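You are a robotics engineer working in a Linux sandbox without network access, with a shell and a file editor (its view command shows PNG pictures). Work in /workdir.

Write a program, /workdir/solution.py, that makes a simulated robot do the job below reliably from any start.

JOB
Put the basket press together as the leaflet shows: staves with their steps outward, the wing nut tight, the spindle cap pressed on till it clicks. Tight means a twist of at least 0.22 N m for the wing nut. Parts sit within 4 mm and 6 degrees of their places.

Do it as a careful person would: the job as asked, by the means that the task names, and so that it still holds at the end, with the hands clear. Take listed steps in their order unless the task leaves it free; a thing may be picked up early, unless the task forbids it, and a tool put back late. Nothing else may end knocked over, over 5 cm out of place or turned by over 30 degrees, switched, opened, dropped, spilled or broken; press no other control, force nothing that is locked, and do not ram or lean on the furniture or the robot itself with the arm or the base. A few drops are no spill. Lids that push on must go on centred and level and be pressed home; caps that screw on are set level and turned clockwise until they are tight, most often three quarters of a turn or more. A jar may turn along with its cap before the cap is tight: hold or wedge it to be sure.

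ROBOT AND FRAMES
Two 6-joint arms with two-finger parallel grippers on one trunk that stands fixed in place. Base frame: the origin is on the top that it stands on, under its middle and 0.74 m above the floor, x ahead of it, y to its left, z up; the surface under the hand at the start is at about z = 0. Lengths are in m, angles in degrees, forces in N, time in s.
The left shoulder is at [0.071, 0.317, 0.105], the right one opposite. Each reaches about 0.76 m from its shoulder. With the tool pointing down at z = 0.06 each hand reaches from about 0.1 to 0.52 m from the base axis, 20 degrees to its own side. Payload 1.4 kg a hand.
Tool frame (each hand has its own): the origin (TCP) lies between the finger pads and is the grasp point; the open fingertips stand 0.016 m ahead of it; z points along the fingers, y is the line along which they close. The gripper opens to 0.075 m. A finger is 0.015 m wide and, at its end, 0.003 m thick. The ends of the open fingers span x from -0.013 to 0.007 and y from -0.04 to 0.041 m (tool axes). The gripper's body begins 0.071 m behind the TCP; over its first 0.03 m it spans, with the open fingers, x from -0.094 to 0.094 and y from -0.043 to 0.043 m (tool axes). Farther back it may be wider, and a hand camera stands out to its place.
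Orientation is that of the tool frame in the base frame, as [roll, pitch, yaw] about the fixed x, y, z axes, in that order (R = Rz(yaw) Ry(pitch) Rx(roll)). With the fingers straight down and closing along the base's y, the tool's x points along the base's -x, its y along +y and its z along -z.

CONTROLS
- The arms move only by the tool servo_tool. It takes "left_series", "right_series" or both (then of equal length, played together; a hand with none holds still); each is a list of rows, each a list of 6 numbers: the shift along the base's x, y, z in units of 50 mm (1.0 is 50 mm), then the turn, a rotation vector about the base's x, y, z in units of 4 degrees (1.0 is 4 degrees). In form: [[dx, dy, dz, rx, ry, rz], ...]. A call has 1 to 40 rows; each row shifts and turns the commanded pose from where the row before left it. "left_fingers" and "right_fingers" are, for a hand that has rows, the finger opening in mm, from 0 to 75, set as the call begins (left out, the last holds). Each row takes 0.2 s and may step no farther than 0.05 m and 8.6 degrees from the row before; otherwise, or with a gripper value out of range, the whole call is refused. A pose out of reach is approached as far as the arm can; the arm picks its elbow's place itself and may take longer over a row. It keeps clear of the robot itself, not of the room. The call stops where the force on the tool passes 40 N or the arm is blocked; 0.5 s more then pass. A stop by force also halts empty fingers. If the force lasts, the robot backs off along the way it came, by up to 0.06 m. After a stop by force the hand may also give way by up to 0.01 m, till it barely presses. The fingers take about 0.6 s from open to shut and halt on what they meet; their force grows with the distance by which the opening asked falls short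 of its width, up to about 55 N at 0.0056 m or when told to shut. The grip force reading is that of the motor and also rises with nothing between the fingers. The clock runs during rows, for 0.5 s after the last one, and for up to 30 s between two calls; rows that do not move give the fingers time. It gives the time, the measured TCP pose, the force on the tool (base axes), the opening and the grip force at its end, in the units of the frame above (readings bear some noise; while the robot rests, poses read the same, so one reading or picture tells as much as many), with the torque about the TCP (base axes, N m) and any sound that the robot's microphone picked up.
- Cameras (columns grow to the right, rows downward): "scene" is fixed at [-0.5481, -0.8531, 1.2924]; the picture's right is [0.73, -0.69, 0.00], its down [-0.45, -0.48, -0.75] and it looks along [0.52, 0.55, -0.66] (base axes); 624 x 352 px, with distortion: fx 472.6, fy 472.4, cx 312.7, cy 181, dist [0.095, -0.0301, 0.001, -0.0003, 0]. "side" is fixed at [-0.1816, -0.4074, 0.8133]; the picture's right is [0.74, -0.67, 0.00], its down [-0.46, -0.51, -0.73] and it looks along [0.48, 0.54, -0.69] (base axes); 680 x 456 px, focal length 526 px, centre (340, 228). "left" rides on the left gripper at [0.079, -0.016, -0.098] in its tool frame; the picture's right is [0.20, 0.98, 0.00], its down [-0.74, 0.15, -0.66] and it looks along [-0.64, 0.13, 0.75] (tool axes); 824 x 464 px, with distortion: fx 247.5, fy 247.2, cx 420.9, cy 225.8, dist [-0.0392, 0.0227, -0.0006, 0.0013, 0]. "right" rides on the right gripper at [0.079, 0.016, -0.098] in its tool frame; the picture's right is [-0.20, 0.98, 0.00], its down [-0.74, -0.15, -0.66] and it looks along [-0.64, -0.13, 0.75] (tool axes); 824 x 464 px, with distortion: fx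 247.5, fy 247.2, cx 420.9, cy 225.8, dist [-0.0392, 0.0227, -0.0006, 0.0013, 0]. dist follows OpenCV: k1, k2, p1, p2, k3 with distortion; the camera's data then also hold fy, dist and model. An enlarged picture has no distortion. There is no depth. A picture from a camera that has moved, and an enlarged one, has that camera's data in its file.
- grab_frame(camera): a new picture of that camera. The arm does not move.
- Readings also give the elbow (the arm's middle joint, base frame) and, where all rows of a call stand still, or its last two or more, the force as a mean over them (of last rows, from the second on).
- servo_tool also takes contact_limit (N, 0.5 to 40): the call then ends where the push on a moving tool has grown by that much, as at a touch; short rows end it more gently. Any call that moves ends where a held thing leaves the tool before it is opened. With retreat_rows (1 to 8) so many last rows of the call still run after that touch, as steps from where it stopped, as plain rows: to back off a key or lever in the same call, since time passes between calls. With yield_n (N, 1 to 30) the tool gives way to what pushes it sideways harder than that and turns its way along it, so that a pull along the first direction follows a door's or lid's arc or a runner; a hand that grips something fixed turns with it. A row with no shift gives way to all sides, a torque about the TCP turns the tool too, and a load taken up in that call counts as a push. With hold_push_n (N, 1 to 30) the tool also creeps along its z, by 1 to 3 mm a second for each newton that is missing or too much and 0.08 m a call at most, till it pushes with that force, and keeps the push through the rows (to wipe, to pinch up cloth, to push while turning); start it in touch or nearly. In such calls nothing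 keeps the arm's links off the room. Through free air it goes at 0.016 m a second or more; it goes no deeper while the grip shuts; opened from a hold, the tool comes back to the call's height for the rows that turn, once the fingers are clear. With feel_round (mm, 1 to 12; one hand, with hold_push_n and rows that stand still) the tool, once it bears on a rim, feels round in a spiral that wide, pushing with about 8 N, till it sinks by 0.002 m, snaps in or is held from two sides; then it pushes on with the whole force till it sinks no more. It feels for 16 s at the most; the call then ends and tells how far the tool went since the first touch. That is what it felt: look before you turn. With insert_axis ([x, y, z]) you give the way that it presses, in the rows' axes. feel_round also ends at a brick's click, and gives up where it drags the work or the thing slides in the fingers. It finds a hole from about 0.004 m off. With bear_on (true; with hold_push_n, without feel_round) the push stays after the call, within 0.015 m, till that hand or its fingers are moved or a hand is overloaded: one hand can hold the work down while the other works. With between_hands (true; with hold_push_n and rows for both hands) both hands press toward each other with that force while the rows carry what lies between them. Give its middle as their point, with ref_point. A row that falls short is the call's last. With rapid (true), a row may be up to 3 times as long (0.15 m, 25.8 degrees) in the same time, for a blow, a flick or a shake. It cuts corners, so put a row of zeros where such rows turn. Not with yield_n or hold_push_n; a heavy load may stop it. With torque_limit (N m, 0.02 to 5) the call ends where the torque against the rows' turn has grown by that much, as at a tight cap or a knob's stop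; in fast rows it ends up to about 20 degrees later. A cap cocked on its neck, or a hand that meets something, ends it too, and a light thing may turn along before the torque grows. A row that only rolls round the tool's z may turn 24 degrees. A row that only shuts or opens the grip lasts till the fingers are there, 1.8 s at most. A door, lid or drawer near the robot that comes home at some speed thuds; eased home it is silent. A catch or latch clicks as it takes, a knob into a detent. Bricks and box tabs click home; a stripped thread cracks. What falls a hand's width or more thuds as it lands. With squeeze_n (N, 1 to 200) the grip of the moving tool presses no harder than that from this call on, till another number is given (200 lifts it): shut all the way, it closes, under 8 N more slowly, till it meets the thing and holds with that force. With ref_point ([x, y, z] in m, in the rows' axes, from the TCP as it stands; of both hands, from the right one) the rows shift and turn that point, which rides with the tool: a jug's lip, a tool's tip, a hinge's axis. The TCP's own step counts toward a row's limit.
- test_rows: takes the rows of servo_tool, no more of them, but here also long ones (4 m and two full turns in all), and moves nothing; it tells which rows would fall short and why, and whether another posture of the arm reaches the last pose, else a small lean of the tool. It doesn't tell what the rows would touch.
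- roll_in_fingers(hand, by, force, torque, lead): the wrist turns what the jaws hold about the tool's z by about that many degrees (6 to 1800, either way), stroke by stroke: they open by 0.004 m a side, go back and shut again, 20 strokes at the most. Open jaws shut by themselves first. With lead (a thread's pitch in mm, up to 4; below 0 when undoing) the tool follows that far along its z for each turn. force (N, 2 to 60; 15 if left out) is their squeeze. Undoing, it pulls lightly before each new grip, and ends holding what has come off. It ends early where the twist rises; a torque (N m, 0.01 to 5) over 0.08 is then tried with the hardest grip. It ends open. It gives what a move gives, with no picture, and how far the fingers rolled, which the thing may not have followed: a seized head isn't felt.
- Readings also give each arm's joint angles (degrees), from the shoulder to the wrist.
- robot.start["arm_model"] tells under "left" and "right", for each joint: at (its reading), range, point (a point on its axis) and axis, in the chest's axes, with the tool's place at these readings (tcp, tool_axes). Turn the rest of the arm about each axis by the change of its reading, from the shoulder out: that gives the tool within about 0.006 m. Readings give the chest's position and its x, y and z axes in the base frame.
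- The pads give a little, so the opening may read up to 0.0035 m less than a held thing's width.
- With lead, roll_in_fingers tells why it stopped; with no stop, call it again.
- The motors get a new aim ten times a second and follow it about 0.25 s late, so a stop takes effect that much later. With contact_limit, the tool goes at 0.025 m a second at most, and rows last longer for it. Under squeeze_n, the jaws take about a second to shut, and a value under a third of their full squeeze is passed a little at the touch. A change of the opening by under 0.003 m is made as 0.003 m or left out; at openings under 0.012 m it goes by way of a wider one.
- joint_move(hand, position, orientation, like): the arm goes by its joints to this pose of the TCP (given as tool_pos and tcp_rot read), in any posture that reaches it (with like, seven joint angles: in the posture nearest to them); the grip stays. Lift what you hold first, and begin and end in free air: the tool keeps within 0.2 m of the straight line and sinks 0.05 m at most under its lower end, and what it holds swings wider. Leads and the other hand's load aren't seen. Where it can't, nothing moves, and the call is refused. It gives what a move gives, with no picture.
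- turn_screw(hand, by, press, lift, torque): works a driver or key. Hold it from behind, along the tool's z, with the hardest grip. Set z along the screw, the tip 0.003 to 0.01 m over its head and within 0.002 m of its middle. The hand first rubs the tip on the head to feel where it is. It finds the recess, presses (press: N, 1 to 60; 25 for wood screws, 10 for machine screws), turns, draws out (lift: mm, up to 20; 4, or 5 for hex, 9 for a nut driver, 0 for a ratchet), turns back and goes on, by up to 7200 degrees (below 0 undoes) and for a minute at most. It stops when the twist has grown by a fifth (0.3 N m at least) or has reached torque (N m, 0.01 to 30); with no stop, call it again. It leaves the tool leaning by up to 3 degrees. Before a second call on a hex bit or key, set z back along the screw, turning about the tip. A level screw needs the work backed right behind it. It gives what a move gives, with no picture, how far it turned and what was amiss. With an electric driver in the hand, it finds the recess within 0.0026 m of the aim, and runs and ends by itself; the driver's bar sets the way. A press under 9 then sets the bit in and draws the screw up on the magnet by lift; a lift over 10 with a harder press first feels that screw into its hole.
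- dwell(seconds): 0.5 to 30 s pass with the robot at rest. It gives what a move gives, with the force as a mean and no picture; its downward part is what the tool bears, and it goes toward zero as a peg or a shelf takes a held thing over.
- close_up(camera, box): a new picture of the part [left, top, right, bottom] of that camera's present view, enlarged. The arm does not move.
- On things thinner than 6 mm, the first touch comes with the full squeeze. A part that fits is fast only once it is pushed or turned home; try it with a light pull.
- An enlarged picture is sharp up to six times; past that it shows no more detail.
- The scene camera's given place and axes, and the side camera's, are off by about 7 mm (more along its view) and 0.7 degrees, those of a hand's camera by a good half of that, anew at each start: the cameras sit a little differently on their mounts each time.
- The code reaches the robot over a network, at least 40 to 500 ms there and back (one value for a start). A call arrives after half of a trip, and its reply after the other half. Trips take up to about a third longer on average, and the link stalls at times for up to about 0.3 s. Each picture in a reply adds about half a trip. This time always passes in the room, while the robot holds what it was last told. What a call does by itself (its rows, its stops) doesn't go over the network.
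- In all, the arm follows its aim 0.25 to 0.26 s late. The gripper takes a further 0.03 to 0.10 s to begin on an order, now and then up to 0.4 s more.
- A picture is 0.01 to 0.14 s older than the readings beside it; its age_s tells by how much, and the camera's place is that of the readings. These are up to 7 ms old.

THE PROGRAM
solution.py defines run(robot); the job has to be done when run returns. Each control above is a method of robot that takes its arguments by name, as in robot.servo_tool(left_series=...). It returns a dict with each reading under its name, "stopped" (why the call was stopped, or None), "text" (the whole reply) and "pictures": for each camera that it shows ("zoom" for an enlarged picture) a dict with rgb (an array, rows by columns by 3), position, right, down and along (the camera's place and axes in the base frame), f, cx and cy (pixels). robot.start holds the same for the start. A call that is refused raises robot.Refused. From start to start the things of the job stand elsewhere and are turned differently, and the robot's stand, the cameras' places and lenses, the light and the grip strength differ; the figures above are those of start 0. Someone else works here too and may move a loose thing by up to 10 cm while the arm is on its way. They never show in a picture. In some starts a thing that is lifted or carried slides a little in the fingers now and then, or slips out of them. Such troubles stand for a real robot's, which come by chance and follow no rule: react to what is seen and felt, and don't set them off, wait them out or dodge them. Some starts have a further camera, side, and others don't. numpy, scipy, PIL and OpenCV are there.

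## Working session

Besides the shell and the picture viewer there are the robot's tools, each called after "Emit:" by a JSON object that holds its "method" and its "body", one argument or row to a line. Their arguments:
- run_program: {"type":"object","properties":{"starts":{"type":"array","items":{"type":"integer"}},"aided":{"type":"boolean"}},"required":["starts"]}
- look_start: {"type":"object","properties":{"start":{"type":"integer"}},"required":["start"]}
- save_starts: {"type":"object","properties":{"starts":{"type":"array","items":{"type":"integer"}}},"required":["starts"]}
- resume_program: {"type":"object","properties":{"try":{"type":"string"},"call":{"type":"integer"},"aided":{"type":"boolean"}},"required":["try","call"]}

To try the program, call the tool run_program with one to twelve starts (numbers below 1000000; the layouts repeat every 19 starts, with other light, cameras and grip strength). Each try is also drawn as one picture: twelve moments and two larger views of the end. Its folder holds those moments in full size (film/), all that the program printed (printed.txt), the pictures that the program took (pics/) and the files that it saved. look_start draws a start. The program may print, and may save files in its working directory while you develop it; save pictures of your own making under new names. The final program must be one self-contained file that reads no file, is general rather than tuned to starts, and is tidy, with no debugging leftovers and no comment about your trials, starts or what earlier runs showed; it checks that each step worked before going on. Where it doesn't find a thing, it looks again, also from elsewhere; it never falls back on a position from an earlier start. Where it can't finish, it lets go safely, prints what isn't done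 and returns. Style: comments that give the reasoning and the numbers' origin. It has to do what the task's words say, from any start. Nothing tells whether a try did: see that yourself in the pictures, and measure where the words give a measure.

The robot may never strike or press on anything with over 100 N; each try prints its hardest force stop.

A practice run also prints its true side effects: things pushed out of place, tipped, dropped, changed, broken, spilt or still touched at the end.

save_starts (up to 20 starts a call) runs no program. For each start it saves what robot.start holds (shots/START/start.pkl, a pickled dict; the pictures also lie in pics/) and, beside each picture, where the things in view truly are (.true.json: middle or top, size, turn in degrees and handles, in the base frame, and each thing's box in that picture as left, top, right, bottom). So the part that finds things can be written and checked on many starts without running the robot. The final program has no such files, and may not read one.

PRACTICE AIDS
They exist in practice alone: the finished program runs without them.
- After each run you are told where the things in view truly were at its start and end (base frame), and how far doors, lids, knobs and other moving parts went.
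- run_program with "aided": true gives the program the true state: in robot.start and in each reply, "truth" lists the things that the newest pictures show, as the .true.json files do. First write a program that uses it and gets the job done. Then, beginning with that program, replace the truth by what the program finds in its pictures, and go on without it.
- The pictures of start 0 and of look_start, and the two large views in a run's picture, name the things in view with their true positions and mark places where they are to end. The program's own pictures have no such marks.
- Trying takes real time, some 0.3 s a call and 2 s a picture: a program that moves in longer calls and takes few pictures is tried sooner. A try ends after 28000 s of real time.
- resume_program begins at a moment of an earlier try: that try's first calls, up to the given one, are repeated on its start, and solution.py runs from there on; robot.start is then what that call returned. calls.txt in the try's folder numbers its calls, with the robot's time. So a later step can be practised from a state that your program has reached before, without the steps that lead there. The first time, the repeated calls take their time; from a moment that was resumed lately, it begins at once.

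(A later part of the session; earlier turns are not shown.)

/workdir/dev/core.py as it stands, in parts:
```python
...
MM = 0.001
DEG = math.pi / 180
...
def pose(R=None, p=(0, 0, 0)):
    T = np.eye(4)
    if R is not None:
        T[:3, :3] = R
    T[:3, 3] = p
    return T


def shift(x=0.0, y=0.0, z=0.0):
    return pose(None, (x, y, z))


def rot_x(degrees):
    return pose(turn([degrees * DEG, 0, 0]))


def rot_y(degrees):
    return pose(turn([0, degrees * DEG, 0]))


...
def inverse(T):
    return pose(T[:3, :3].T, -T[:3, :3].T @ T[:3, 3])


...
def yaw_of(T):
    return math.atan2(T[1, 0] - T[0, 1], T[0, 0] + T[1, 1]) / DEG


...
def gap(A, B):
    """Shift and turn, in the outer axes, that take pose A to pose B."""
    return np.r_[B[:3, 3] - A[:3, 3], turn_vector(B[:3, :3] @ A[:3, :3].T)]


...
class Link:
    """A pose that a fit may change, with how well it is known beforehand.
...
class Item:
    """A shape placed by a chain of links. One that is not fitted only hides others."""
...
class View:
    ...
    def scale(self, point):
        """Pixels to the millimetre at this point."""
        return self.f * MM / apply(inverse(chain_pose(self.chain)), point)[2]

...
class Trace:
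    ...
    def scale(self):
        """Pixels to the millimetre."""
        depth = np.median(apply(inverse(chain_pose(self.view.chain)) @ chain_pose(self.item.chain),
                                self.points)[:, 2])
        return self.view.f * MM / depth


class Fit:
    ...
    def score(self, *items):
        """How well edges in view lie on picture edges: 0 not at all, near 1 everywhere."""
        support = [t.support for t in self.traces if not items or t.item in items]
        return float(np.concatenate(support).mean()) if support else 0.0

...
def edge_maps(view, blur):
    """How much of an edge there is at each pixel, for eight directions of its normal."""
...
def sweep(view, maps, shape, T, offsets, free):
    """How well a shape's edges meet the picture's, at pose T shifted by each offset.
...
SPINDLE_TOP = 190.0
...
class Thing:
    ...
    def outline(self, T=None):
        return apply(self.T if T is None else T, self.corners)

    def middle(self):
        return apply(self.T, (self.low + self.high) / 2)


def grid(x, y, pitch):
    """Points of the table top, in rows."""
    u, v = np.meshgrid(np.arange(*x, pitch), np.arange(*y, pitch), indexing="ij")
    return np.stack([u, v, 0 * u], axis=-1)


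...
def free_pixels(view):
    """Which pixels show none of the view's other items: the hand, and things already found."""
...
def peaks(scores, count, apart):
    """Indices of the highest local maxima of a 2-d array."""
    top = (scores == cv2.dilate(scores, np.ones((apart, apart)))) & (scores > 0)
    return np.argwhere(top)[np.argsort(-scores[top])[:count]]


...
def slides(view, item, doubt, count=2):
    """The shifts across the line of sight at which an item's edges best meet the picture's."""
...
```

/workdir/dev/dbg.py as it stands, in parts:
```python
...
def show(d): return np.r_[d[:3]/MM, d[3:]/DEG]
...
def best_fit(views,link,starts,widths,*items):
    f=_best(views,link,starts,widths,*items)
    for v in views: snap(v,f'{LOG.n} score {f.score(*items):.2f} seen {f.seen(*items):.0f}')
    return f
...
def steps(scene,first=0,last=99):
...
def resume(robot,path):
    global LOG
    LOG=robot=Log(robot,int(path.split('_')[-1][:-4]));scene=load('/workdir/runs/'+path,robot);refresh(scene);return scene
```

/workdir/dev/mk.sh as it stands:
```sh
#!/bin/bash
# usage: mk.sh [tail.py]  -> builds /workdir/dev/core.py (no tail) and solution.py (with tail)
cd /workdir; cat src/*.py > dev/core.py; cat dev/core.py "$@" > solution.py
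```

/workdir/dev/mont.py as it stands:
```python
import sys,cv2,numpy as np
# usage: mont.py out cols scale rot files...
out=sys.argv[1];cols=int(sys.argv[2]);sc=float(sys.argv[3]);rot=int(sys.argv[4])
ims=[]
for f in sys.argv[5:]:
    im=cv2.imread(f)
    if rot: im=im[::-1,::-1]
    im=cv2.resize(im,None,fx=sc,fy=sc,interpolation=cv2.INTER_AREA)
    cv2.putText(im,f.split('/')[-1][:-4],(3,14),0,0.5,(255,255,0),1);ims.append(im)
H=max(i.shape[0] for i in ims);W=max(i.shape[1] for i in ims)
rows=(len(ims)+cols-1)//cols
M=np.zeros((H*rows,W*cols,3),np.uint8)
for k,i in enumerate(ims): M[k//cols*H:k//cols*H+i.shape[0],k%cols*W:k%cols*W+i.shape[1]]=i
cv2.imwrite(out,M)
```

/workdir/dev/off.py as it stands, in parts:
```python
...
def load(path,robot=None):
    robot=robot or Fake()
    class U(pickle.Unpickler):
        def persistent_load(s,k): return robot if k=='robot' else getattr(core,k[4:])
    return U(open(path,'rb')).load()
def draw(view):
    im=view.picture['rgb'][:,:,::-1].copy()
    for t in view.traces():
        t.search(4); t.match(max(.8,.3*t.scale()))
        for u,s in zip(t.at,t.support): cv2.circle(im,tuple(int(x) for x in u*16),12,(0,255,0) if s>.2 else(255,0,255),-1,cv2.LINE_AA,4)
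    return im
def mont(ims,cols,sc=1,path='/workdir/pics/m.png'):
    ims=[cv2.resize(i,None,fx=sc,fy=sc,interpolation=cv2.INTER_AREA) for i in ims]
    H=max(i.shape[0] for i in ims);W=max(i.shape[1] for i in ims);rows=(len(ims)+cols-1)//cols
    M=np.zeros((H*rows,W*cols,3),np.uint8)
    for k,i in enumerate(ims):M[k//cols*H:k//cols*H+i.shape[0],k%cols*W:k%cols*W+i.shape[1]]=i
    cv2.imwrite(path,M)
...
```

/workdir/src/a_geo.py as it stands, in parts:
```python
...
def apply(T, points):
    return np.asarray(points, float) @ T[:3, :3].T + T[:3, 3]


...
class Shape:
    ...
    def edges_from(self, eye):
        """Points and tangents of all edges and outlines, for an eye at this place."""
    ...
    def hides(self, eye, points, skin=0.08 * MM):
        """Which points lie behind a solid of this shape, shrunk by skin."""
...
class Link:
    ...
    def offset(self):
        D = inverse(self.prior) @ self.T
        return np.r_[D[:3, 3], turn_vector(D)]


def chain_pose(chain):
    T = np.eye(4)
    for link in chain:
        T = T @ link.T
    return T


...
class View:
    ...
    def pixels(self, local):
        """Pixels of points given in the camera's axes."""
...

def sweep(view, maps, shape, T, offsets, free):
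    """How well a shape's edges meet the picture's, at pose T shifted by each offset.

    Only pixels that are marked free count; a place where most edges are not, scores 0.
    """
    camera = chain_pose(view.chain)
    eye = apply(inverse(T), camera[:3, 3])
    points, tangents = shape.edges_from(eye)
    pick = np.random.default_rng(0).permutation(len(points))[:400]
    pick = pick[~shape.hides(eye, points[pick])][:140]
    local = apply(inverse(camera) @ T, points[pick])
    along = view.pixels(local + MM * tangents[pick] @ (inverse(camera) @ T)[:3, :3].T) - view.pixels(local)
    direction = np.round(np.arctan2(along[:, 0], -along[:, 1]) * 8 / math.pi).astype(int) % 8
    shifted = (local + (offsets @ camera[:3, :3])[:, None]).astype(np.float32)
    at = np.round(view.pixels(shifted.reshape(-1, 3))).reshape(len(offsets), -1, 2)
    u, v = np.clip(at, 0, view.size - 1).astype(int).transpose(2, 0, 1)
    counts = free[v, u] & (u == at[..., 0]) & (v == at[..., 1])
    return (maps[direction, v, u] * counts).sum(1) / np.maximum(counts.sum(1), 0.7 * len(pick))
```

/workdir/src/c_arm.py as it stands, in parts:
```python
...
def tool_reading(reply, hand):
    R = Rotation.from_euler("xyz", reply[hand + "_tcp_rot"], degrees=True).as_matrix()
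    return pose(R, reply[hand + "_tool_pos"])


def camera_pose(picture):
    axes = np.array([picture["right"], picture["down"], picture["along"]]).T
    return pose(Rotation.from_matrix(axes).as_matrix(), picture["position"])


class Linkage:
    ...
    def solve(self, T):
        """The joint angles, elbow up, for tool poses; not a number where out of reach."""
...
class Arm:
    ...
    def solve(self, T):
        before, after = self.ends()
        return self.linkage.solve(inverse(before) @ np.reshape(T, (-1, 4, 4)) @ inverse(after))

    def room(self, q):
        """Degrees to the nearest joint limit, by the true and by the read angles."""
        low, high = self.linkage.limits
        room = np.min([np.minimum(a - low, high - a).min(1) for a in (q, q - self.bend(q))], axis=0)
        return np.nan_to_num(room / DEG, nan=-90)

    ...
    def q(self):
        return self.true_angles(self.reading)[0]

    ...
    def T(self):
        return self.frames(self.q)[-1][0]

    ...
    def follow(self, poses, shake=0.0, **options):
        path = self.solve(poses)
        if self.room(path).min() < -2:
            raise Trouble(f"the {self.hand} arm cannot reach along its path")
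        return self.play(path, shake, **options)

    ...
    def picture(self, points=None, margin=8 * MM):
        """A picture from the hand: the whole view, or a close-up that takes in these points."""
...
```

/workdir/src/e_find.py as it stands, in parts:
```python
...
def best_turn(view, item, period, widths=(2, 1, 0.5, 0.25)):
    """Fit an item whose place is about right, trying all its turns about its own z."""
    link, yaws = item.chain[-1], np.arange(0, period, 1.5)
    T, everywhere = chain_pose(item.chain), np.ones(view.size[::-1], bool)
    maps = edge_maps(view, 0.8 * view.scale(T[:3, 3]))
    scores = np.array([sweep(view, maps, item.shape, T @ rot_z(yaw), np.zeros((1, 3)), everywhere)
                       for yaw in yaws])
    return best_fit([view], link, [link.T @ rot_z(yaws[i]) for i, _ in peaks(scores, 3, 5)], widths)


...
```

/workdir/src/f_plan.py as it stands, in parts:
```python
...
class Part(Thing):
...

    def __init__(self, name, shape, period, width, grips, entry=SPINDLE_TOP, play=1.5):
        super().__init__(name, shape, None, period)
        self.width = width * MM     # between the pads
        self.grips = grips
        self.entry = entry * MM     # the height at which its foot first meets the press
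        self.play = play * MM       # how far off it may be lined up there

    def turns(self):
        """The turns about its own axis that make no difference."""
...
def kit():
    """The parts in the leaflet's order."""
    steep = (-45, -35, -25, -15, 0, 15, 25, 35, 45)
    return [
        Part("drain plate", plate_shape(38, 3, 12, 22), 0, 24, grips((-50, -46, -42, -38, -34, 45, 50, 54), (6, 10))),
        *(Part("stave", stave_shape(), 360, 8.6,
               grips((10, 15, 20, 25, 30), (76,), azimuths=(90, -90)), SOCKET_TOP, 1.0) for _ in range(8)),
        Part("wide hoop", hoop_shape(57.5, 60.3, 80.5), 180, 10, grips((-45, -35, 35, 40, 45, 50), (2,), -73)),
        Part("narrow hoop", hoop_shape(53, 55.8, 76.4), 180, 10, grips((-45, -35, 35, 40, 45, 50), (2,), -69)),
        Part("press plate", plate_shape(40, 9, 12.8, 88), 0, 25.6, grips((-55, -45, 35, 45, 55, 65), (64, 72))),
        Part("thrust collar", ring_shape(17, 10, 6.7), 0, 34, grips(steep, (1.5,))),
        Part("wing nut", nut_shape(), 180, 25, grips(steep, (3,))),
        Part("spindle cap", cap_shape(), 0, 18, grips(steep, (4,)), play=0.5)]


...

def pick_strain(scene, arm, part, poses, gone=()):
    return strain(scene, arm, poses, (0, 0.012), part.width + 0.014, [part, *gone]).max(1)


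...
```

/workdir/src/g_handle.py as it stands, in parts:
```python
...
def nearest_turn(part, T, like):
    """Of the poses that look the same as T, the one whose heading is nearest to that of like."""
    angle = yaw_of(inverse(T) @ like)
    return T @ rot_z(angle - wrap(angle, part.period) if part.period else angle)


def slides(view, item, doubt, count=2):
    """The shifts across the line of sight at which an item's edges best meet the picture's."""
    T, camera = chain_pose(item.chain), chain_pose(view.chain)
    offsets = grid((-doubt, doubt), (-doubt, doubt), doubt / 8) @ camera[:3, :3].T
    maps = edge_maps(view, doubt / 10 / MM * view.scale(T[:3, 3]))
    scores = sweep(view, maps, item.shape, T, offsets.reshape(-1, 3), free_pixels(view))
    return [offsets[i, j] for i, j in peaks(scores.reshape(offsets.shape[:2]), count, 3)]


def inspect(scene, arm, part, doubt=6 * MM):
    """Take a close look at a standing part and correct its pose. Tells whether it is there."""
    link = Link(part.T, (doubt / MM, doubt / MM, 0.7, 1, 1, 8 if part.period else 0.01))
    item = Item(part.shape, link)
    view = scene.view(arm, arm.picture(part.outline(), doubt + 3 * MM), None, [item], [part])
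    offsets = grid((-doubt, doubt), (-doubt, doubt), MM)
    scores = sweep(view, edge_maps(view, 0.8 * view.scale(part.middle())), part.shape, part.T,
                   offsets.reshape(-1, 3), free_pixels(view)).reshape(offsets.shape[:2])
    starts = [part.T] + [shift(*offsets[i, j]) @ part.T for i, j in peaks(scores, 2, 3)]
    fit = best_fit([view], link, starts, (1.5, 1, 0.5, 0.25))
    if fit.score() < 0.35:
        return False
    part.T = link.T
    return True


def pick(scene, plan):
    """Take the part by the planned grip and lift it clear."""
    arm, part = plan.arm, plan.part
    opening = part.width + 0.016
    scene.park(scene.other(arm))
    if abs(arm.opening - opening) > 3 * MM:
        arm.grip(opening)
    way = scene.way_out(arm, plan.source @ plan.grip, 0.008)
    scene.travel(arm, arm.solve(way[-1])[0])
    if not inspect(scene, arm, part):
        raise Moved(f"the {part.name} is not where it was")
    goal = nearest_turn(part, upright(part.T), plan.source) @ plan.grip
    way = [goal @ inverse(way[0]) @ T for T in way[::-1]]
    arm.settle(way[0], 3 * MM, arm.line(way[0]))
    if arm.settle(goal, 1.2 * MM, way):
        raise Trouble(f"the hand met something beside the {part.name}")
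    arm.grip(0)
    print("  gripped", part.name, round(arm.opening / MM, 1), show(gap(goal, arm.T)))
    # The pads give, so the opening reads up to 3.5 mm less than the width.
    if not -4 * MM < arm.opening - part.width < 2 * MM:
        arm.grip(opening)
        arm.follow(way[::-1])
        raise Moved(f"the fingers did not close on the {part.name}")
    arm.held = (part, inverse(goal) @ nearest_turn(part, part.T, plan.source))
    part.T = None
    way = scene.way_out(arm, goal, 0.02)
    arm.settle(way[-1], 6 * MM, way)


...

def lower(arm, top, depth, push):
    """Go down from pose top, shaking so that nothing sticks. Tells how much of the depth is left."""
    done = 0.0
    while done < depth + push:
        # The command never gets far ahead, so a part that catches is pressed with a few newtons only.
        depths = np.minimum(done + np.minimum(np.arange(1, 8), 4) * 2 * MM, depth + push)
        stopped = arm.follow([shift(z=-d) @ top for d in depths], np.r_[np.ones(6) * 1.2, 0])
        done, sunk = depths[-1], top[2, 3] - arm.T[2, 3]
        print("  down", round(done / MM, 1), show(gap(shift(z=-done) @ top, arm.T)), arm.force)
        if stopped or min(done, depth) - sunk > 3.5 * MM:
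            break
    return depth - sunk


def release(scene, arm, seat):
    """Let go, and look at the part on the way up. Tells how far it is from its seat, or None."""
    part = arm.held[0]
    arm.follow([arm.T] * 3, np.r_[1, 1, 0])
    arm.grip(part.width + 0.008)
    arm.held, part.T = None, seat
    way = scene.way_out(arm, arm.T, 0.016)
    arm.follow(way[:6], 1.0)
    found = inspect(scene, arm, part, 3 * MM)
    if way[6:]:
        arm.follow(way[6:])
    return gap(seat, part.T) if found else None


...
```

```bash
cd /workdir; sed -n '/208 506s/,/saved s4/p' runs/020_start0/printed.txt; ls runs/020_start0/v*.jpg | wc -l; cd runs/020_start0; python ../../dev/mont.py ../../pics/m.png 3 0.7 0 v014.jpg v017.jpg v018.jpg v019.jpg v021.jpg v023.jpg v027.jpg $(ls v*.jpg | tail -2)
```

```text
[208 506s] plan stave left lean 30 strain 0.9 drop 0 yaws -13 -138
  gripped stave 7.2 [ 1.63  0.65  2.96  0.06 -0.68  0.2 ]
  look 0.66 0.6 hand [-0.42  0.47 -0.59 -0.21  0.14  0.04] load [-2.74 -1.75 -5.01 -0.62  0.    0.32]
  error [  0.24  -6.37 -20.84  -0.75  -0.33  -0.82]
  look 0.68 0.59 hand [-0.28  1.14 -0.5  -0.21  0.19 -0.03] load [-0.16 -0.05 -0.02 -0.02  0.12 -0.04]
  error [ 0.42 -0.97  0.01 -0.13 -0.08  0.07]
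  look 0.68 0.6 hand [-0.38  1.52 -0.72 -0.2   0.19 -0.06] load [-0.08 -0.04  0.1   0.08  0.07  0.02]
  error [ 0.2   0.21 -0.12  0.13  0.21  0.03]
  down 8.0 [ 1.46 -0.89  5.4  -0.52 -0.82  0.06] [-0.4  0.6  2.1]
  left 16.4
  look 0.67 0.6 hand [-0.38  1.55 -0.79 -0.21  0.16 -0.12] load [ 0.01  0.02 -0.04 -0.05  0.   -0.07]
  error [-1.03  0.57  0.29 -0.09 -0.02  0.04]
  look 0.67 0.59 hand [-0.31  1.2  -0.64 -0.23  0.23 -0.06] load [-0.04 -0.    0.02 -0.02  0.02  0.01]
  error [ 0.48  0.41  0.68 -0.06 -0.03  0.03]
  down 8.0 [-0.84 -0.31  3.61  0.03 -0.24 -0.03] [-0.2  0.4 -0.1]
  left 14.6
  look 0.67 0.6 hand [-0.2   1.69 -0.66 -0.21  0.21 -0.08] load [-0.07 -0.04  0.02 -0.01  0.05 -0.03]
  error [ 0.37  0.08 -0.88 -0.14  0.07  0.2 ]
  down 8.0 [ 1.34 -1.06  5.59 -0.68 -0.82  0.19] [0.3 0.5 0.4]
  left 16.2
  look 0.67 0.6 hand [-0.46  1.27 -0.7  -0.16  0.16 -0.02] load [ 0.04 -0.11  0.02 -0.08 -0.02  0.01]
  error [-0.84  0.28  0.5   0.    0.02 -0.07]
  down 8.0 [-0.07  0.28  2.04 -0.07 -0.1  -0.03] [-0.5  0.1  0. ]
  down 16.0 [-0.21 -0.35  1.65 -0.04  0.17 -0.13] [-0.7  0.2  0. ]
  down 22.6 [-0.18  0.38  4.56 -0.2  -0.1  -0.08] [0.9 0.4 2.1]
  left 0.6
  placed stave [-2.15 -1.93 -0.07 -0.3   0.02 -0.21]
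saved s4 249
58
```

View /workdir/pics/m.png

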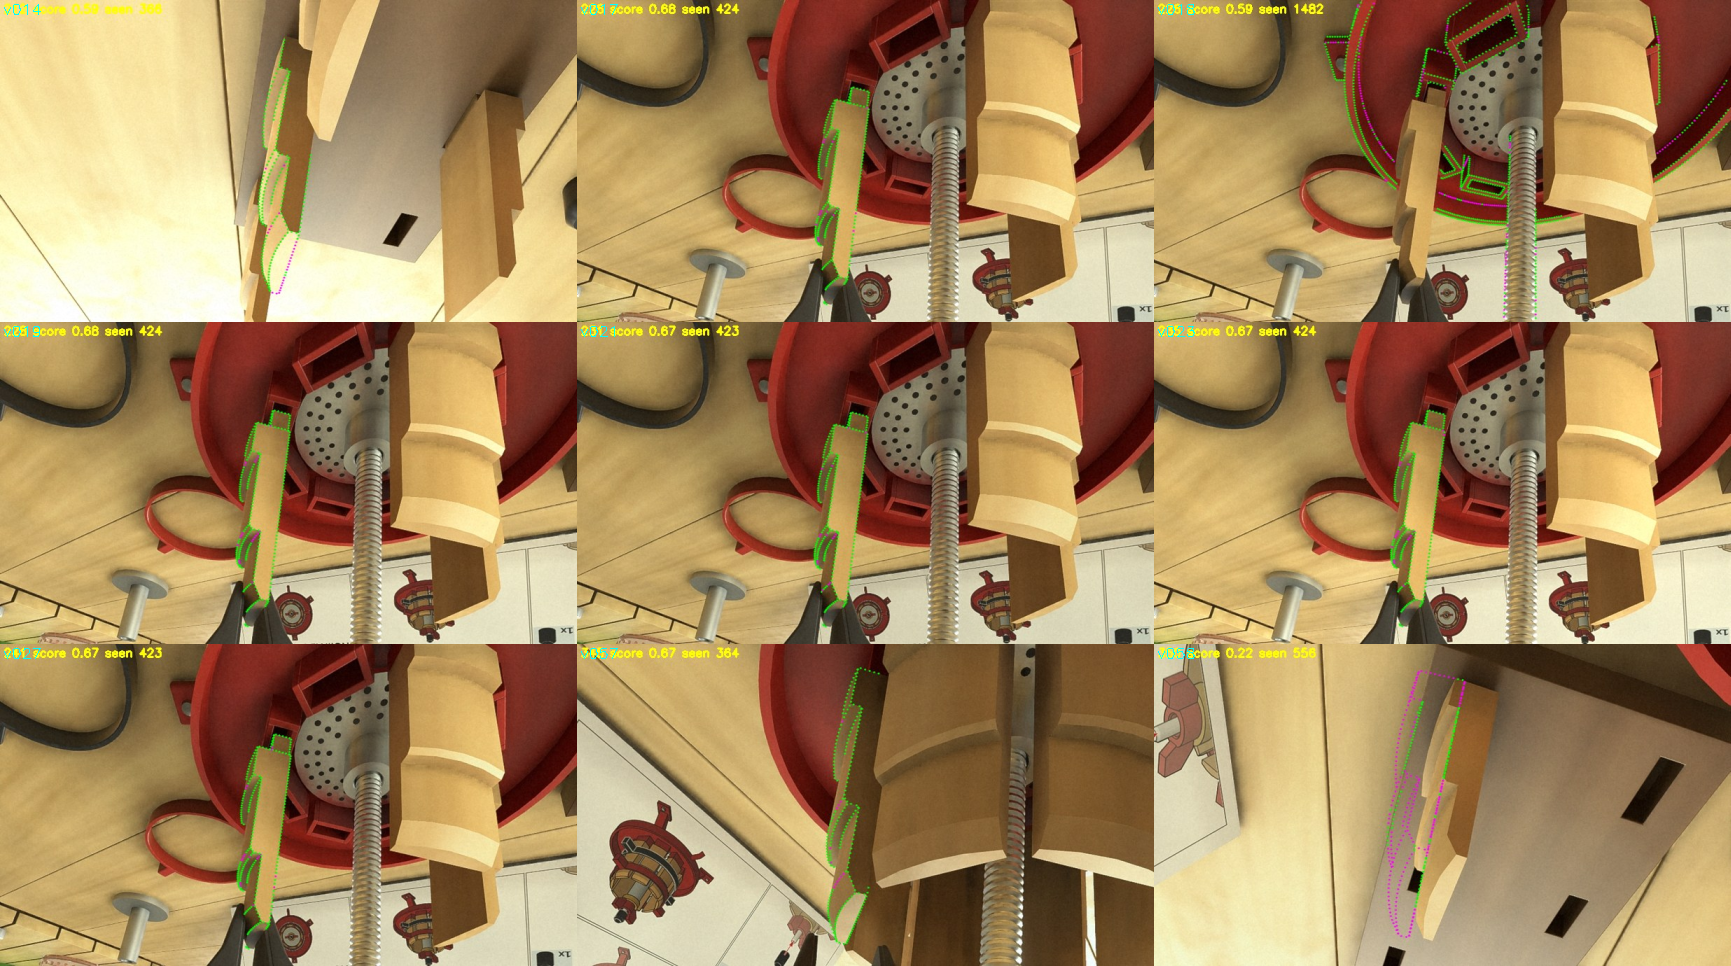

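```bash
cd /workdir; python - <<'E'
s=open('src/g_handle.py').read()
s=s.replace("def inspect(scene, arm, part, doubt=6 * MM):","def inspect(scene, arm, part, doubt=0.012):")
old=s[s.index('def lower'):s.index('def release')]
new='''def feel(arm, T):
    """Circle with a part that is caught some 4 mm above pose T. Tells whether it sank."""
    for radius in (1.5 * MM, 2.5 * MM, 3.5 * MM):
        ring = [shift(radius * math.cos(a), radius * math.sin(a)) @ T for a in np.arange(13) * 30 * DEG]
        arm.follow(ring + [T] * 3, np.r_[np.ones(15) * 1.2, 0])
        print("  feel", show(gap(T, arm.T)), arm.force)
        if arm.T[2, 3] - T[2, 3] < 2 * MM:
            return True
    return False


def lower(arm, top, depth, push):
    """Go down from pose top, shaking so that nothing sticks. Tells how much of the depth is left."""
    done = 0.0
    while done < depth + push:
        # The command never gets far ahead, so a part that catches is pressed with a few newtons only.
        depths = np.minimum(done + np.minimum(np.arange(1, 8), 4) * 2 * MM, depth + push)
        stopped = arm.follow([shift(z=-d) @ top for d in depths], np.r_[np.ones(6) * 1.2, 0])
        done, sunk = depths[-1], top[2, 3] - arm.T[2, 3]
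        print("  down", round(done / MM, 1), show(gap(shift(z=-done) @ top, arm.T)), arm.force)
        if stopped:
            break
        if min(done, depth) - sunk > 3 * MM:
            done = sunk + 4.5 * MM
            if not feel(arm, shift(z=-done) @ top):
                break
    return depth - top[2, 3] + arm.T[2, 3]


'''
s=s.replace(old,new)
open('src/g_handle.py','w').write(s)
E
cat > dev/e12.py <<'E'
def run(robot):
    scene=resume(robot,'020_start0/state_s8_346.pkl')
    try: steps(scene,8,13)
    except Trouble: pass
    print('\n'*40)
E
dev/mk.sh dev/dbg.py dev/e12.py
```

```text
(no output)
```

Emit:
{"method": "resume_program", "body": {
  "try": "020_start0",
  "call": 346
}}

```text
start 0: the program ran to its end; ended at 862 s after 4 calls; force stops 0; side effects: none; picture: runs/021_start0/film.png
truly, at the start (base frame, m): drain plate middle [0.245, -0.156, 0.011], turned -74.0 degrees; beech stave middle [0.415, 0.46, 0.053], turned 80.0 degrees; beech stave middle [0.405, 0.399, 0.053], turned 80.0 degrees; beech stave middle [0.394, 0.337, 0.053], turned 80.0 degrees; beech stave middle [0.384, 0.276, 0.053], turned 80.0 degrees; beech stave middle [0.491, 0.447, 0.053], turned -100.0 degrees; beech stave middle [0.48, 0.386, 0.053], turned -100.0 degrees; beech stave middle [0.47, 0.325, 0.053], turned -100.0 degrees; beech stave middle [0.46, 0.264, 0.053], turned -100.0 degrees; wide hoop middle [0.225, 0.007, 0.007], turned -78.0 degrees; narrow hoop middle [0.404, -0.023, 0.007], turned -82.0 degrees; press plate middle [0.478, -0.221, 0.044], turned -120.0 degrees; thrust collar middle [0.322, 0.299, 0.005], turned -67.0 degrees; wing nut middle [0.24, 0.42, 0.013], turned -96.0 degrees; spindle cap middle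 [0.337, 0.44, 0.011], turned -69.0 degrees; tea light middle [0.41, -0.59, 0.028], turned 114.0 degrees
truly, at the end (base frame, m): drain plate middle [0.35, 0.15, 0.047], turned 89.0 degrees; beech stave middle [0.313, 0.187, 0.084], turned 45.0 degrees; beech stave middle [0.35, 0.202, 0.084], turned 0.0 degrees; beech stave middle [0.387, 0.187, 0.084], turned -45.0 degrees; beech stave middle [0.402, 0.15, 0.084], turned -89.0 degrees; beech stave middle [0.387, 0.113, 0.083], turned -135.0 degrees; beech stave middle [0.313, 0.113, 0.084], turned 135.0 degrees; beech stave middle [0.35, 0.098, 0.084], turned 180.0 degrees; beech stave middle [0.457, 0.263, 0.054], turned -100.0 degrees; wide hoop middle [0.225, 0.007, 0.007], turned -78.0 degrees; narrow hoop middle [0.404, -0.023, 0.007], turned -82.0 degrees; press plate middle [0.478, -0.221, 0.044], turned -120.0 degrees; thrust collar middle [0.322, 0.299, 0.005], turned -67.0 degrees; wing nut middle [0.24, 0.42, 0.013], turned -96.0 degrees; spindle cap middle [0.337, 0.44, 0.011], turned -69.0 degrees; stave holder middle [0.436, 0.361, 0.01], turned -100.0 degrees
[346 0s] plan stave left lean 20 strain 3.4 drop 0 yaws -13 177
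  [350] TROUBLE the stave is not where it was
```

```bash
cd /workdir; grep -v '^$' runs/021_start0/printed.txt | cut -c1-150
```

```text
[346 0s] plan stave left lean 20 strain 3.4 drop 0 yaws -13 177
  [350] TROUBLE the stave is not where it was
```

```bash
cd /workdir; ls runs/021_start0/ runs/021_start0/pics; python dev/mont.py pics/m.png 2 1 0 runs/021_start0/v001.jpg runs/021_start0/pics/*zoom.png
```

```text
runs/021_start0/:
calls.txt
film
film.png
pics
printed.txt
solution.py
v001.jpg

runs/021_start0/pics:
406_zoom.json
406_zoom.png
```

View /workdir/pics/m.png

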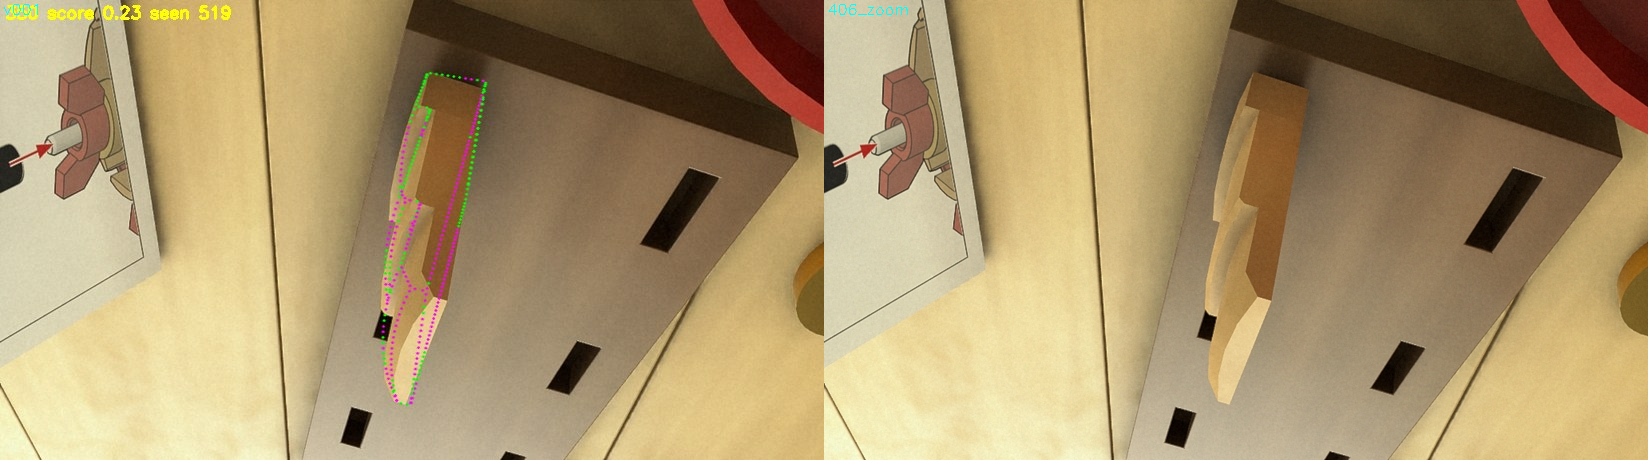

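```bash
cd /workdir; python - <<'E'
s=open('src/g_handle.py').read()
old=s[s.index('def inspect'):s.index('def pick')]
new='''def inspect(scene, arm, part, doubt=0.012):
    """Take a close look at a standing part and correct its pose. Tells whether it is there."""
    link = Link(part.T, (doubt / MM, doubt / MM, 1, 1, max(part.rocks, 1), 8 if part.period else 0.01))
    item = Item(part.shape, link)
    view = scene.view(arm, arm.picture(part.outline(), doubt + 3 * MM), None, [item], [part])
    offsets = grid((-doubt, doubt), (-doubt, doubt), MM)
    maps, free, starts = edge_maps(view, 0.8 * view.scale(part.middle())), free_pixels(view), [part.T]
    for lean in {0, part.rocks, -part.rocks}:
        T = part.T @ rot_y(lean)
        scores = sweep(view, maps, part.shape, T, offsets.reshape(-1, 3), free).reshape(offsets.shape[:2])
        starts += [shift(*offsets[i, j]) @ T for i, j in peaks(scores, 2, 3)]
    fit = best_fit([view], link, starts, (2, 1, 0.5, 0.25))
    if fit.score() < 0.35:
        return False
    part.T = link.T
    return True


'''
s=s.replace(old,new).replace("arm.held = (part, inverse(goal) @ nearest_turn(part, part.T, plan.source))","arm.held = (part, inverse(plan.grip))")
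open('src/g_handle.py','w').write(s)
s=open('src/f_plan.py').read()
s=s.replace("entry=SPINDLE_TOP, play=1.5):","entry=SPINDLE_TOP, play=1.5, rocks=0):").replace("lined up there\n","lined up there\n        self.rocks = rocks          # degrees that it may lean about its y where it stands\n").replace("SOCKET_TOP, 1.0)","SOCKET_TOP, 1.0, 3)")
open('src/f_plan.py','w').write(s)
E
dev/mk.sh dev/dbg.py dev/e12.py
```

```text
(no output)
```

Emit:
{"method": "resume_program", "body": {
  "try": "020_start0",
  "call": 346
}}

```text
start 0: the program ran to its end; ended at 862 s after 4 calls; force stops 0; side effects: none; picture: runs/022_start0/film.png
truly, at the start (base frame, m): drain plate middle [0.245, -0.156, 0.011], turned -74.0 degrees; beech stave middle [0.415, 0.46, 0.053], turned 80.0 degrees; beech stave middle [0.405, 0.399, 0.053], turned 80.0 degrees; beech stave middle [0.394, 0.337, 0.053], turned 80.0 degrees; beech stave middle [0.384, 0.276, 0.053], turned 80.0 degrees; beech stave middle [0.491, 0.447, 0.053], turned -100.0 degrees; beech stave middle [0.48, 0.386, 0.053], turned -100.0 degrees; beech stave middle [0.47, 0.325, 0.053], turned -100.0 degrees; beech stave middle [0.46, 0.264, 0.053], turned -100.0 degrees; wide hoop middle [0.225, 0.007, 0.007], turned -78.0 degrees; narrow hoop middle [0.404, -0.023, 0.007], turned -82.0 degrees; press plate middle [0.478, -0.221, 0.044], turned -120.0 degrees; thrust collar middle [0.322, 0.299, 0.005], turned -67.0 degrees; wing nut middle [0.24, 0.42, 0.013], turned -96.0 degrees; spindle cap middle [0.337, 0.44, 0.011], turned -69.0 degrees; tea light middle [0.41, -0.59, 0.028], turned 114.0 degrees
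truly, at the end (base frame, m): drain plate middle [0.35, 0.15, 0.047], turned 89.0 degrees; beech stave middle [0.313, 0.187, 0.084], turned 45.0 degrees; beech stave middle [0.35, 0.202, 0.084], turned 0.0 degrees; beech stave middle [0.387, 0.187, 0.084], turned -45.0 degrees; beech stave middle [0.402, 0.15, 0.084], turned -89.0 degrees; beech stave middle [0.387, 0.113, 0.083], turned -135.0 degrees; beech stave middle [0.313, 0.113, 0.084], turned 135.0 degrees; beech stave middle [0.35, 0.098, 0.084], turned 180.0 degrees; beech stave middle [0.457, 0.263, 0.054], turned -100.0 degrees; wide hoop middle [0.225, 0.007, 0.007], turned -78.0 degrees; narrow hoop middle [0.404, -0.023, 0.007], turned -82.0 degrees; press plate middle [0.478, -0.221, 0.044], turned -120.0 degrees; thrust collar middle [0.322, 0.299, 0.005], turned -67.0 degrees; wing nut middle [0.24, 0.42, 0.013], turned -96.0 degrees; spindle cap middle [0.337, 0.44, 0.011], turned -69.0 degrees; stave holder middle [0.436, 0.361, 0.01], turned -100.0 degrees
[346 0s] plan stave left lean 20 strain 3.4 drop 0 yaws -13 177
  [350] TROUBLE the stave is not where it was
```

```bash
cd /workdir; grep -v '^$' runs/022_start0/printed.txt | cut -c1-150
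```

```text
[346 0s] plan stave left lean 20 strain 3.4 drop 0 yaws -13 177
  [350] TROUBLE the stave is not where it was
```

```bash
cd /workdir; cat runs/022_start0/pics/*zoom.json; cat >> dev/off.py <<'E'
import json
def pic(path):
    p=json.load(open(path[:-4]+'.json'));p['rgb']=cv2.imread(path)[:,:,::-1].copy();return p
def at_picture(arm,p,opening=None):
    """put the arm where it stood for this picture (zoom pictures look along other axes)"""
    arm.picture=lambda *a,**k:p
E
cat > dev/s2.py <<'E'
from off import *
s=load('/workdir/runs/020_start0/state_s8_346.pkl');p=pic(glob.glob('/workdir/runs/022_start0/pics/*zoom.png')[0]);arm=s.left
st=pickle.load(open('/workdir/shots/0/start.pkl','rb'));m0=inverse(tool_reading(st,'left'))@camera_pose(st['pictures']['left'])
arm.reading=arm.linkage.solve((camera_pose(p)@inverse(m0))[None])[0];arm.opening=.0246
part=s.loose[0];ims=[]
for rx in(-4,0,4):
  for ry in(-8,-4,0):
    T=part.T@rot_x(rx)@rot_y(ry);link=Link(T,(12,12,2,3,3,8));it=Item(part.shape,link);v=s.view(arm,p,None,[it],[part])
    f=best_fit([v],link,[shift(*d)@T for d in slides(v,it,.012,3)],(2,1,.5,.25));print(rx,ry,round(f.score(),2),show(gap(np.eye(4),inverse(part.T)@link.T)));ims.append(draw(v)[:,300:600])
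mont(ims,5)
E
cd dev; python s2.py
```

```text
{"position": [0.4516, 0.1568, 0.2217], "right": [-0.9899, -0.0359, -0.137], "down": [-0.1367, 0.4965, 0.8572], "along": [0.0372, 0.8673, -0.4963], "f": 727.6, "cx": 332.5, "cy": 580.1, "age_s": 0.043}-4 -8 0.15 [ 9.87  1.19 -0.73 -2.89 -8.52 11.25]
-4 -4 0.15 [ 9.1  -1.98 -0.47 -1.73 -0.39  5.29]
-4 0 0.16 [ 9.52 -0.03 -0.99 -2.06 -0.55  3.95]
0 -8 0.15 [ 8.54 -2.84  0.21  1.15 -7.22  1.06]
0 -4 0.19 [ 5.05 -2.03  1.08  0.59  2.16  1.43]
0 0 0.16 [ 8.94  1.88 -0.66  2.4  -0.35  5.31]
4 -8 0.16 [ 9.47  8.57 -2.94  4.81 -8.26  0.57]
4 -4 0.2 [ 7.79 -0.23 -0.87  6.23 -1.3   1.92]
4 0 0.19 [ 4.67  3.04 -1.52  5.88  2.68  3.96]
```

```bash
cd /workdir; cat >> dev/s2.py <<'E'
print(arm.q/DEG,arm.room(arm.q[None]));print(part.T[:3,3],yaw_of(part.T))
v=s.view(arm,p,None,[Item(part.shape,Link(part.T)),Item(s.rack.shape,Link(s.rack.T)),Item(s.press.shape,Link(s.press.T))],[part,s.rack,s.press]);mont([draw(v)],1,1.8)
E
cd dev; python s2.py | tail -2
```

```text
[-10.81  26.24  51.09  94.74 -21.27 -87.75] [3.2]
[0.47 0.24 0.01] -13.176204897212957
```

View /workdir/pics/m.png

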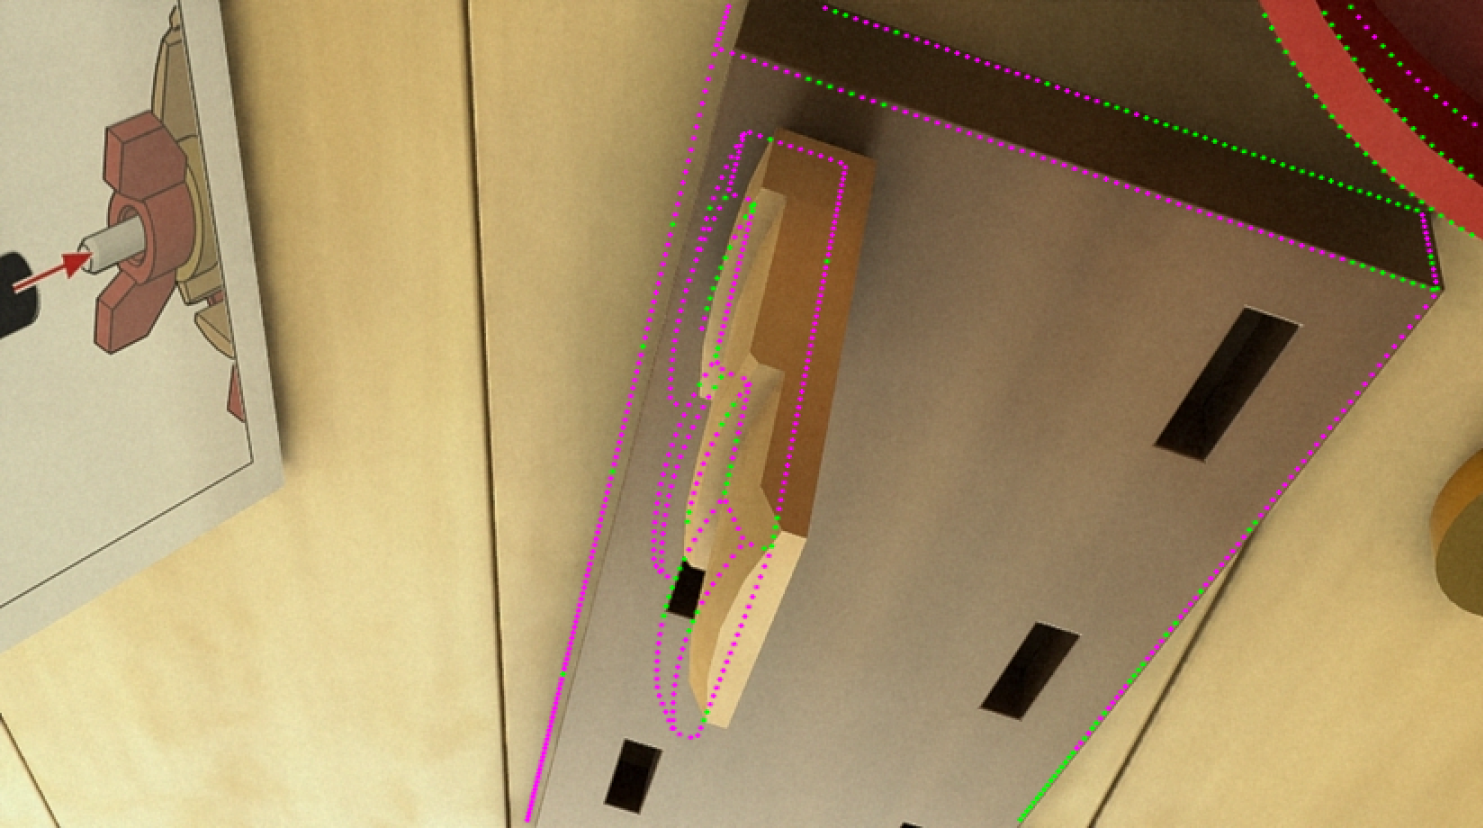

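```bash
cd /workdir; python - <<'E'
s=open('src/a_geo.py').read()
old=s[s.index('def sweep('):]
new='''def sweep(view, maps, shape, T, offsets, free=None):
    """How well a shape's edges meet the picture's, at pose T shifted by each offset.

    For a wide search, free marks the pixels that count; else what is in view at T counts.
    """
    camera = chain_pose(view.chain)
    eye = apply(inverse(T), camera[:3, 3])
    points, tangents = shape.edges_from(eye)
    pick = np.random.default_rng(0).permutation(len(points))[:500]
    pick = pick[~shape.hides(eye, points[pick])]
    for item in view.items if free is None else ():
        if not item.fitted:
            inside = inverse(chain_pose(item.chain))
            pick = pick[~item.shape.hides(apply(inside, camera[:3, 3]), apply(inside @ T, points[pick]))]
    pick = pick[:140]
    local = apply(inverse(camera) @ T, points[pick])
    along = view.pixels(local + MM * tangents[pick] @ (inverse(camera) @ T)[:3, :3].T) - view.pixels(local)
    direction = np.round(np.arctan2(along[:, 0], -along[:, 1]) * 8 / math.pi).astype(int) % 8
    shifted = (local + (offsets @ camera[:3, :3])[:, None]).astype(np.float32)
    at = np.round(view.pixels(shifted.reshape(-1, 3))).reshape(len(offsets), len(pick), 2)
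    u, v = np.clip(at, 0, view.size - 1).astype(int).transpose(2, 0, 1)
    counts = (u == at[..., 0]) & (v == at[..., 1]) & (True if free is None else free[v, u])
    return (maps[direction, v, u] * counts).sum(1) / np.maximum(counts.sum(1), 0.7 * len(pick) + 1)
'''
s=s.replace(old,new);open('src/a_geo.py','w').write(s)
s=open('src/g_handle.py').read()
s=s.replace("offsets.reshape(-1, 3), free_pixels(view))\n    return [","offsets.reshape(-1, 3))\n    return [")
old=s[s.index('def inspect'):s.index('def pick')]
new='''def inspect(scene, arm, part, doubt=0.012):
    """Take a close look at a standing part and correct its pose. Tells whether it is there."""
    link = Link(part.T, (doubt / MM, doubt / MM, 1, 1.5, 1.5, 8 if part.period else 0.01))
    item = Item(part.shape, link)
    view = scene.view(arm, arm.picture(part.outline(), doubt + 3 * MM), None, [item], [part])
    offsets = grid((-doubt, doubt), (-doubt, doubt), MM)
    scores = sweep(view, edge_maps(view, 0.8 * view.scale(part.middle())), part.shape, part.T,
                   offsets.reshape(-1, 3)).reshape(offsets.shape[:2])
    starts = [part.T] + [shift(*offsets[i, j]) @ part.T for i, j in peaks(scores, 3, 3)]
    fit = best_fit([view], link, starts, (2, 1, 0.5, 0.25))
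    if fit.score() < 0.35:
        return False
    part.T = link.T
    return True


'''
s=s.replace(old,new);open('src/g_handle.py','w').write(s)
s=open('src/f_plan.py').read()
s=s.replace("play=1.5, rocks=0):","play=1.5):").replace("        self.rocks = rocks          # degrees that it may lean about its y where it stands\n","").replace("SOCKET_TOP, 1.0, 3)","SOCKET_TOP, 1.0)")
open('src/f_plan.py','w').write(s)
s=open('src/e_find.py').read()
s=s.replace("T, everywhere = chain_pose(item.chain), np.ones(view.size[::-1], bool)","T = chain_pose(item.chain)").replace("np.zeros((1, 3)), everywhere)\n                       for yaw in yaws])","np.zeros((1, 3))) for yaw in yaws])")
open('src/e_find.py','w').write(s)
E
dev/mk.sh dev/dbg.py dev/e12.py; cd dev; python s2.py | head -9
```

```text
-4 -8 0.56 [-4.18 -0.35 -2.58  0.21  0.35  0.09]
-4 -4 0.46 [-3.68 -4.19 -2.27 -1.91  0.09  0.13]
-4 0 0.57 [-4.2  -0.39 -2.43  0.26  0.38  0.11]
0 -8 0.26 [ 1.7  -1.43 -1.75 -0.02 -3.23  0.52]
0 -4 0.57 [-4.2  -0.32 -2.46  0.3   0.38  0.11]
0 0 0.57 [-4.21 -0.35 -2.39  0.31  0.38  0.12]
4 -8 0.28 [ 1.   -1.17 -2.04  0.05 -2.82 -0.16]
4 -4 0.57 [-4.21 -0.27 -2.43  0.35  0.38  0.11]
4 0 0.57 [-4.22 -0.3  -2.37  0.36  0.39  0.12]
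```

Emit:
{"method": "resume_program", "body": {
  "try": "020_start0",
  "call": 346
}}

```text
start 0: the program ran to its end; ended at 1549 s after 262 calls; force stops 0; side effects: none; picture: runs/023_start0/film.png
truly, at the start (base frame, m): drain plate middle [0.245, -0.156, 0.011], turned -74.0 degrees; beech stave middle [0.415, 0.46, 0.053], turned 80.0 degrees; beech stave middle [0.405, 0.399, 0.053], turned 80.0 degrees; beech stave middle [0.394, 0.337, 0.053], turned 80.0 degrees; beech stave middle [0.384, 0.276, 0.053], turned 80.0 degrees; beech stave middle [0.491, 0.447, 0.053], turned -100.0 degrees; beech stave middle [0.48, 0.386, 0.053], turned -100.0 degrees; beech stave middle [0.47, 0.325, 0.053], turned -100.0 degrees; beech stave middle [0.46, 0.264, 0.053], turned -100.0 degrees; wide hoop middle [0.225, 0.007, 0.007], turned -78.0 degrees; narrow hoop middle [0.404, -0.023, 0.007], turned -82.0 degrees; press plate middle [0.478, -0.221, 0.044], turned -120.0 degrees; thrust collar middle [0.322, 0.299, 0.005], turned -67.0 degrees; wing nut middle [0.24, 0.42, 0.013], turned -96.0 degrees; spindle cap middle [0.337, 0.44, 0.011], turned -69.0 degrees; tea light middle [0.41, -0.59, 0.028], turned 114.0 degrees
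truly, at the end (base frame, m): drain plate middle [0.35, 0.15, 0.047], turned 89.0 degrees; beech stave middle [0.313, 0.187, 0.083], turned 45.0 degrees; beech stave middle [0.35, 0.203, 0.083], turned 0.0 degrees; beech stave middle [0.387, 0.187, 0.083], turned -45.0 degrees; beech stave middle [0.402, 0.15, 0.084], turned -90.0 degrees; beech stave middle [0.386, 0.114, 0.084], turned -135.0 degrees; beech stave middle [0.313, 0.114, 0.084], turned 135.0 degrees; beech stave middle [0.35, 0.099, 0.084], turned -180.0 degrees; beech stave middle [0.298, 0.15, 0.084], turned 90.0 degrees; wide hoop middle [0.349, 0.151, 0.075], turned -90.0 degrees; narrow hoop middle [0.35, 0.151, 0.111], turned -90.0 degrees; press plate middle [0.351, 0.15, 0.102], turned -37.0 degrees; thrust collar middle [0.351, 0.15, 0.151], turned -66.0 degrees; wing nut middle [0.24, 0.42, 0.013], turned -96.0 degrees; spindle cap middle [0.337, 0.44, 0.011], turned -69.0 degrees; basket press leaflet middle [0.634, 0.117, 0.133], turned -94.0 degrees
8  3.53  0.06 -0.05 -0.2 ] [-2.9 -2.4 -1.3]
  [569] text: stops so far: 1
  feel [-0.37 -0.9   2.82  0.11  0.   -0.02] [-2.1 -2.6 -2.2]
  [570] text: stops so far: 1
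  feel [ 0.18 -1.29  1.71 -0.24 -0.03 -0.13] [-1.9 -2.7 -1.1]
  [571] text: stops so far: 1
  down 14.7 [ 0.14 -1.36  5.92  0.03 -0.2  -0.05] [-1.7 -3.9 -1.3]
  [572] text: stops so far: 1
  feel [-0.17 -1.17  4.41  0.06 -0.04 -0.2 ] [-2.3 -2.6 -1.5]
  [573] text: stops so far: 1
  feel [ 0.03 -1.19  3.31  0.11  0.01 -0.02] [-2.2 -1.6 -2.2]
  [574] text: stops so far: 1
  feel [-0.07 -1.29  2.61  0.07 -0.03 -0.1 ] [-0.8 -1.6 -2.5]
  left 2.1
  [575] text: stops so far: 1
  [576] text: stops so far: 1
  [577] text: stops so far: 1
  [579] text: stops so far: 1
  placed press plate [ 1.   -2.14  1.22 -0.09  0.15 -0.  ]
saved s12 579
[579 1482s] plan thrust collar left lean 35 strain 1.0 drop 0 yaws -58 -57
  [581] text: stops so far: 1
  [582] text: stops so far: 1
  [584] text: stops so far: 1
  [586] text: stops so far: 1
  [587] text: stops so far: 1
  [588] text: stops so far: 1
  gripped thrust collar 32.7 [ 0.17 -0.54  0.63 -0.06 -0.02 -0.28]
  [589] text: stops so far: 1
  [591] text: stops so far: 1
  look 0.7 0.58 hand [-0.    1.39 -1.63  0.01 -0.03 -0.01] load [-0.3  -0.06 -0.86  0.   -0.2  -0.  ]
  error [  0.06  -2.2  -20.42   0.67   0.73  -0.  ]
  [593] text: stops so far: 1
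  [594] text: stops so far: 1
  [595] text: stops so far: 1
  look 0.71 0.63 hand [ 0.43  1.5  -0.52 -0.12  0.07  0.03] load [-0.58  0.05  0.18  0.09  0.18  0.  ]
  error [-0.98 -0.28  1.39 -0.35 -0.02  0.  ]
  [597] text: stops so far: 1
  down 8.0 [ 1.52 -0.57  0.07  0.06 -0.09 -0.07] [ 0.5  0.1 -0.9]
  [598] text: stops so far: 1
  down 16.0 [ 0.88  0.5  -0.08 -0.01  0.17  0.16] [-0.6  0.1 -1.5]
  [599] text: stops so far: 1
  down 24.0 [ 1.13 -0.17 -0.71  0.08  0.23  0.06] [-0.1  0.7 -1.4]
  [600] text: stops so far: 1
  down 32.0 [ 0.57  0.67 -1.17  0.05  0.1   0.02] [-0.9  0.  -2. ]
  [601] text: stops so far: 1
  down 40.0 [0.75 0.52 0.05 0.16 0.09 0.18] [-0.4  0.8 -0.7]
  [602] text: stops so far: 1
  down 48.0 [ 0.72  0.29  0.39  0.13 -0.03  0.14] [-1.6  0.1 -0.6]
  [603] text: stops so far: 1
  down 51.0 [ 0.68  0.12  3.31 -0.23 -0.39  0.08] [-0.5  0.4  1.8]
  left -0.7
  [604] text: stops so far: 1
  [605] text: stops so far: 1
  [606] text: stops so far: 1
  [608] text: stops so far: 1
  placed thrust collar [-0.88 -1.75 -0.61 -0.08 -0.13 -0.  ]
saved s13 608
```

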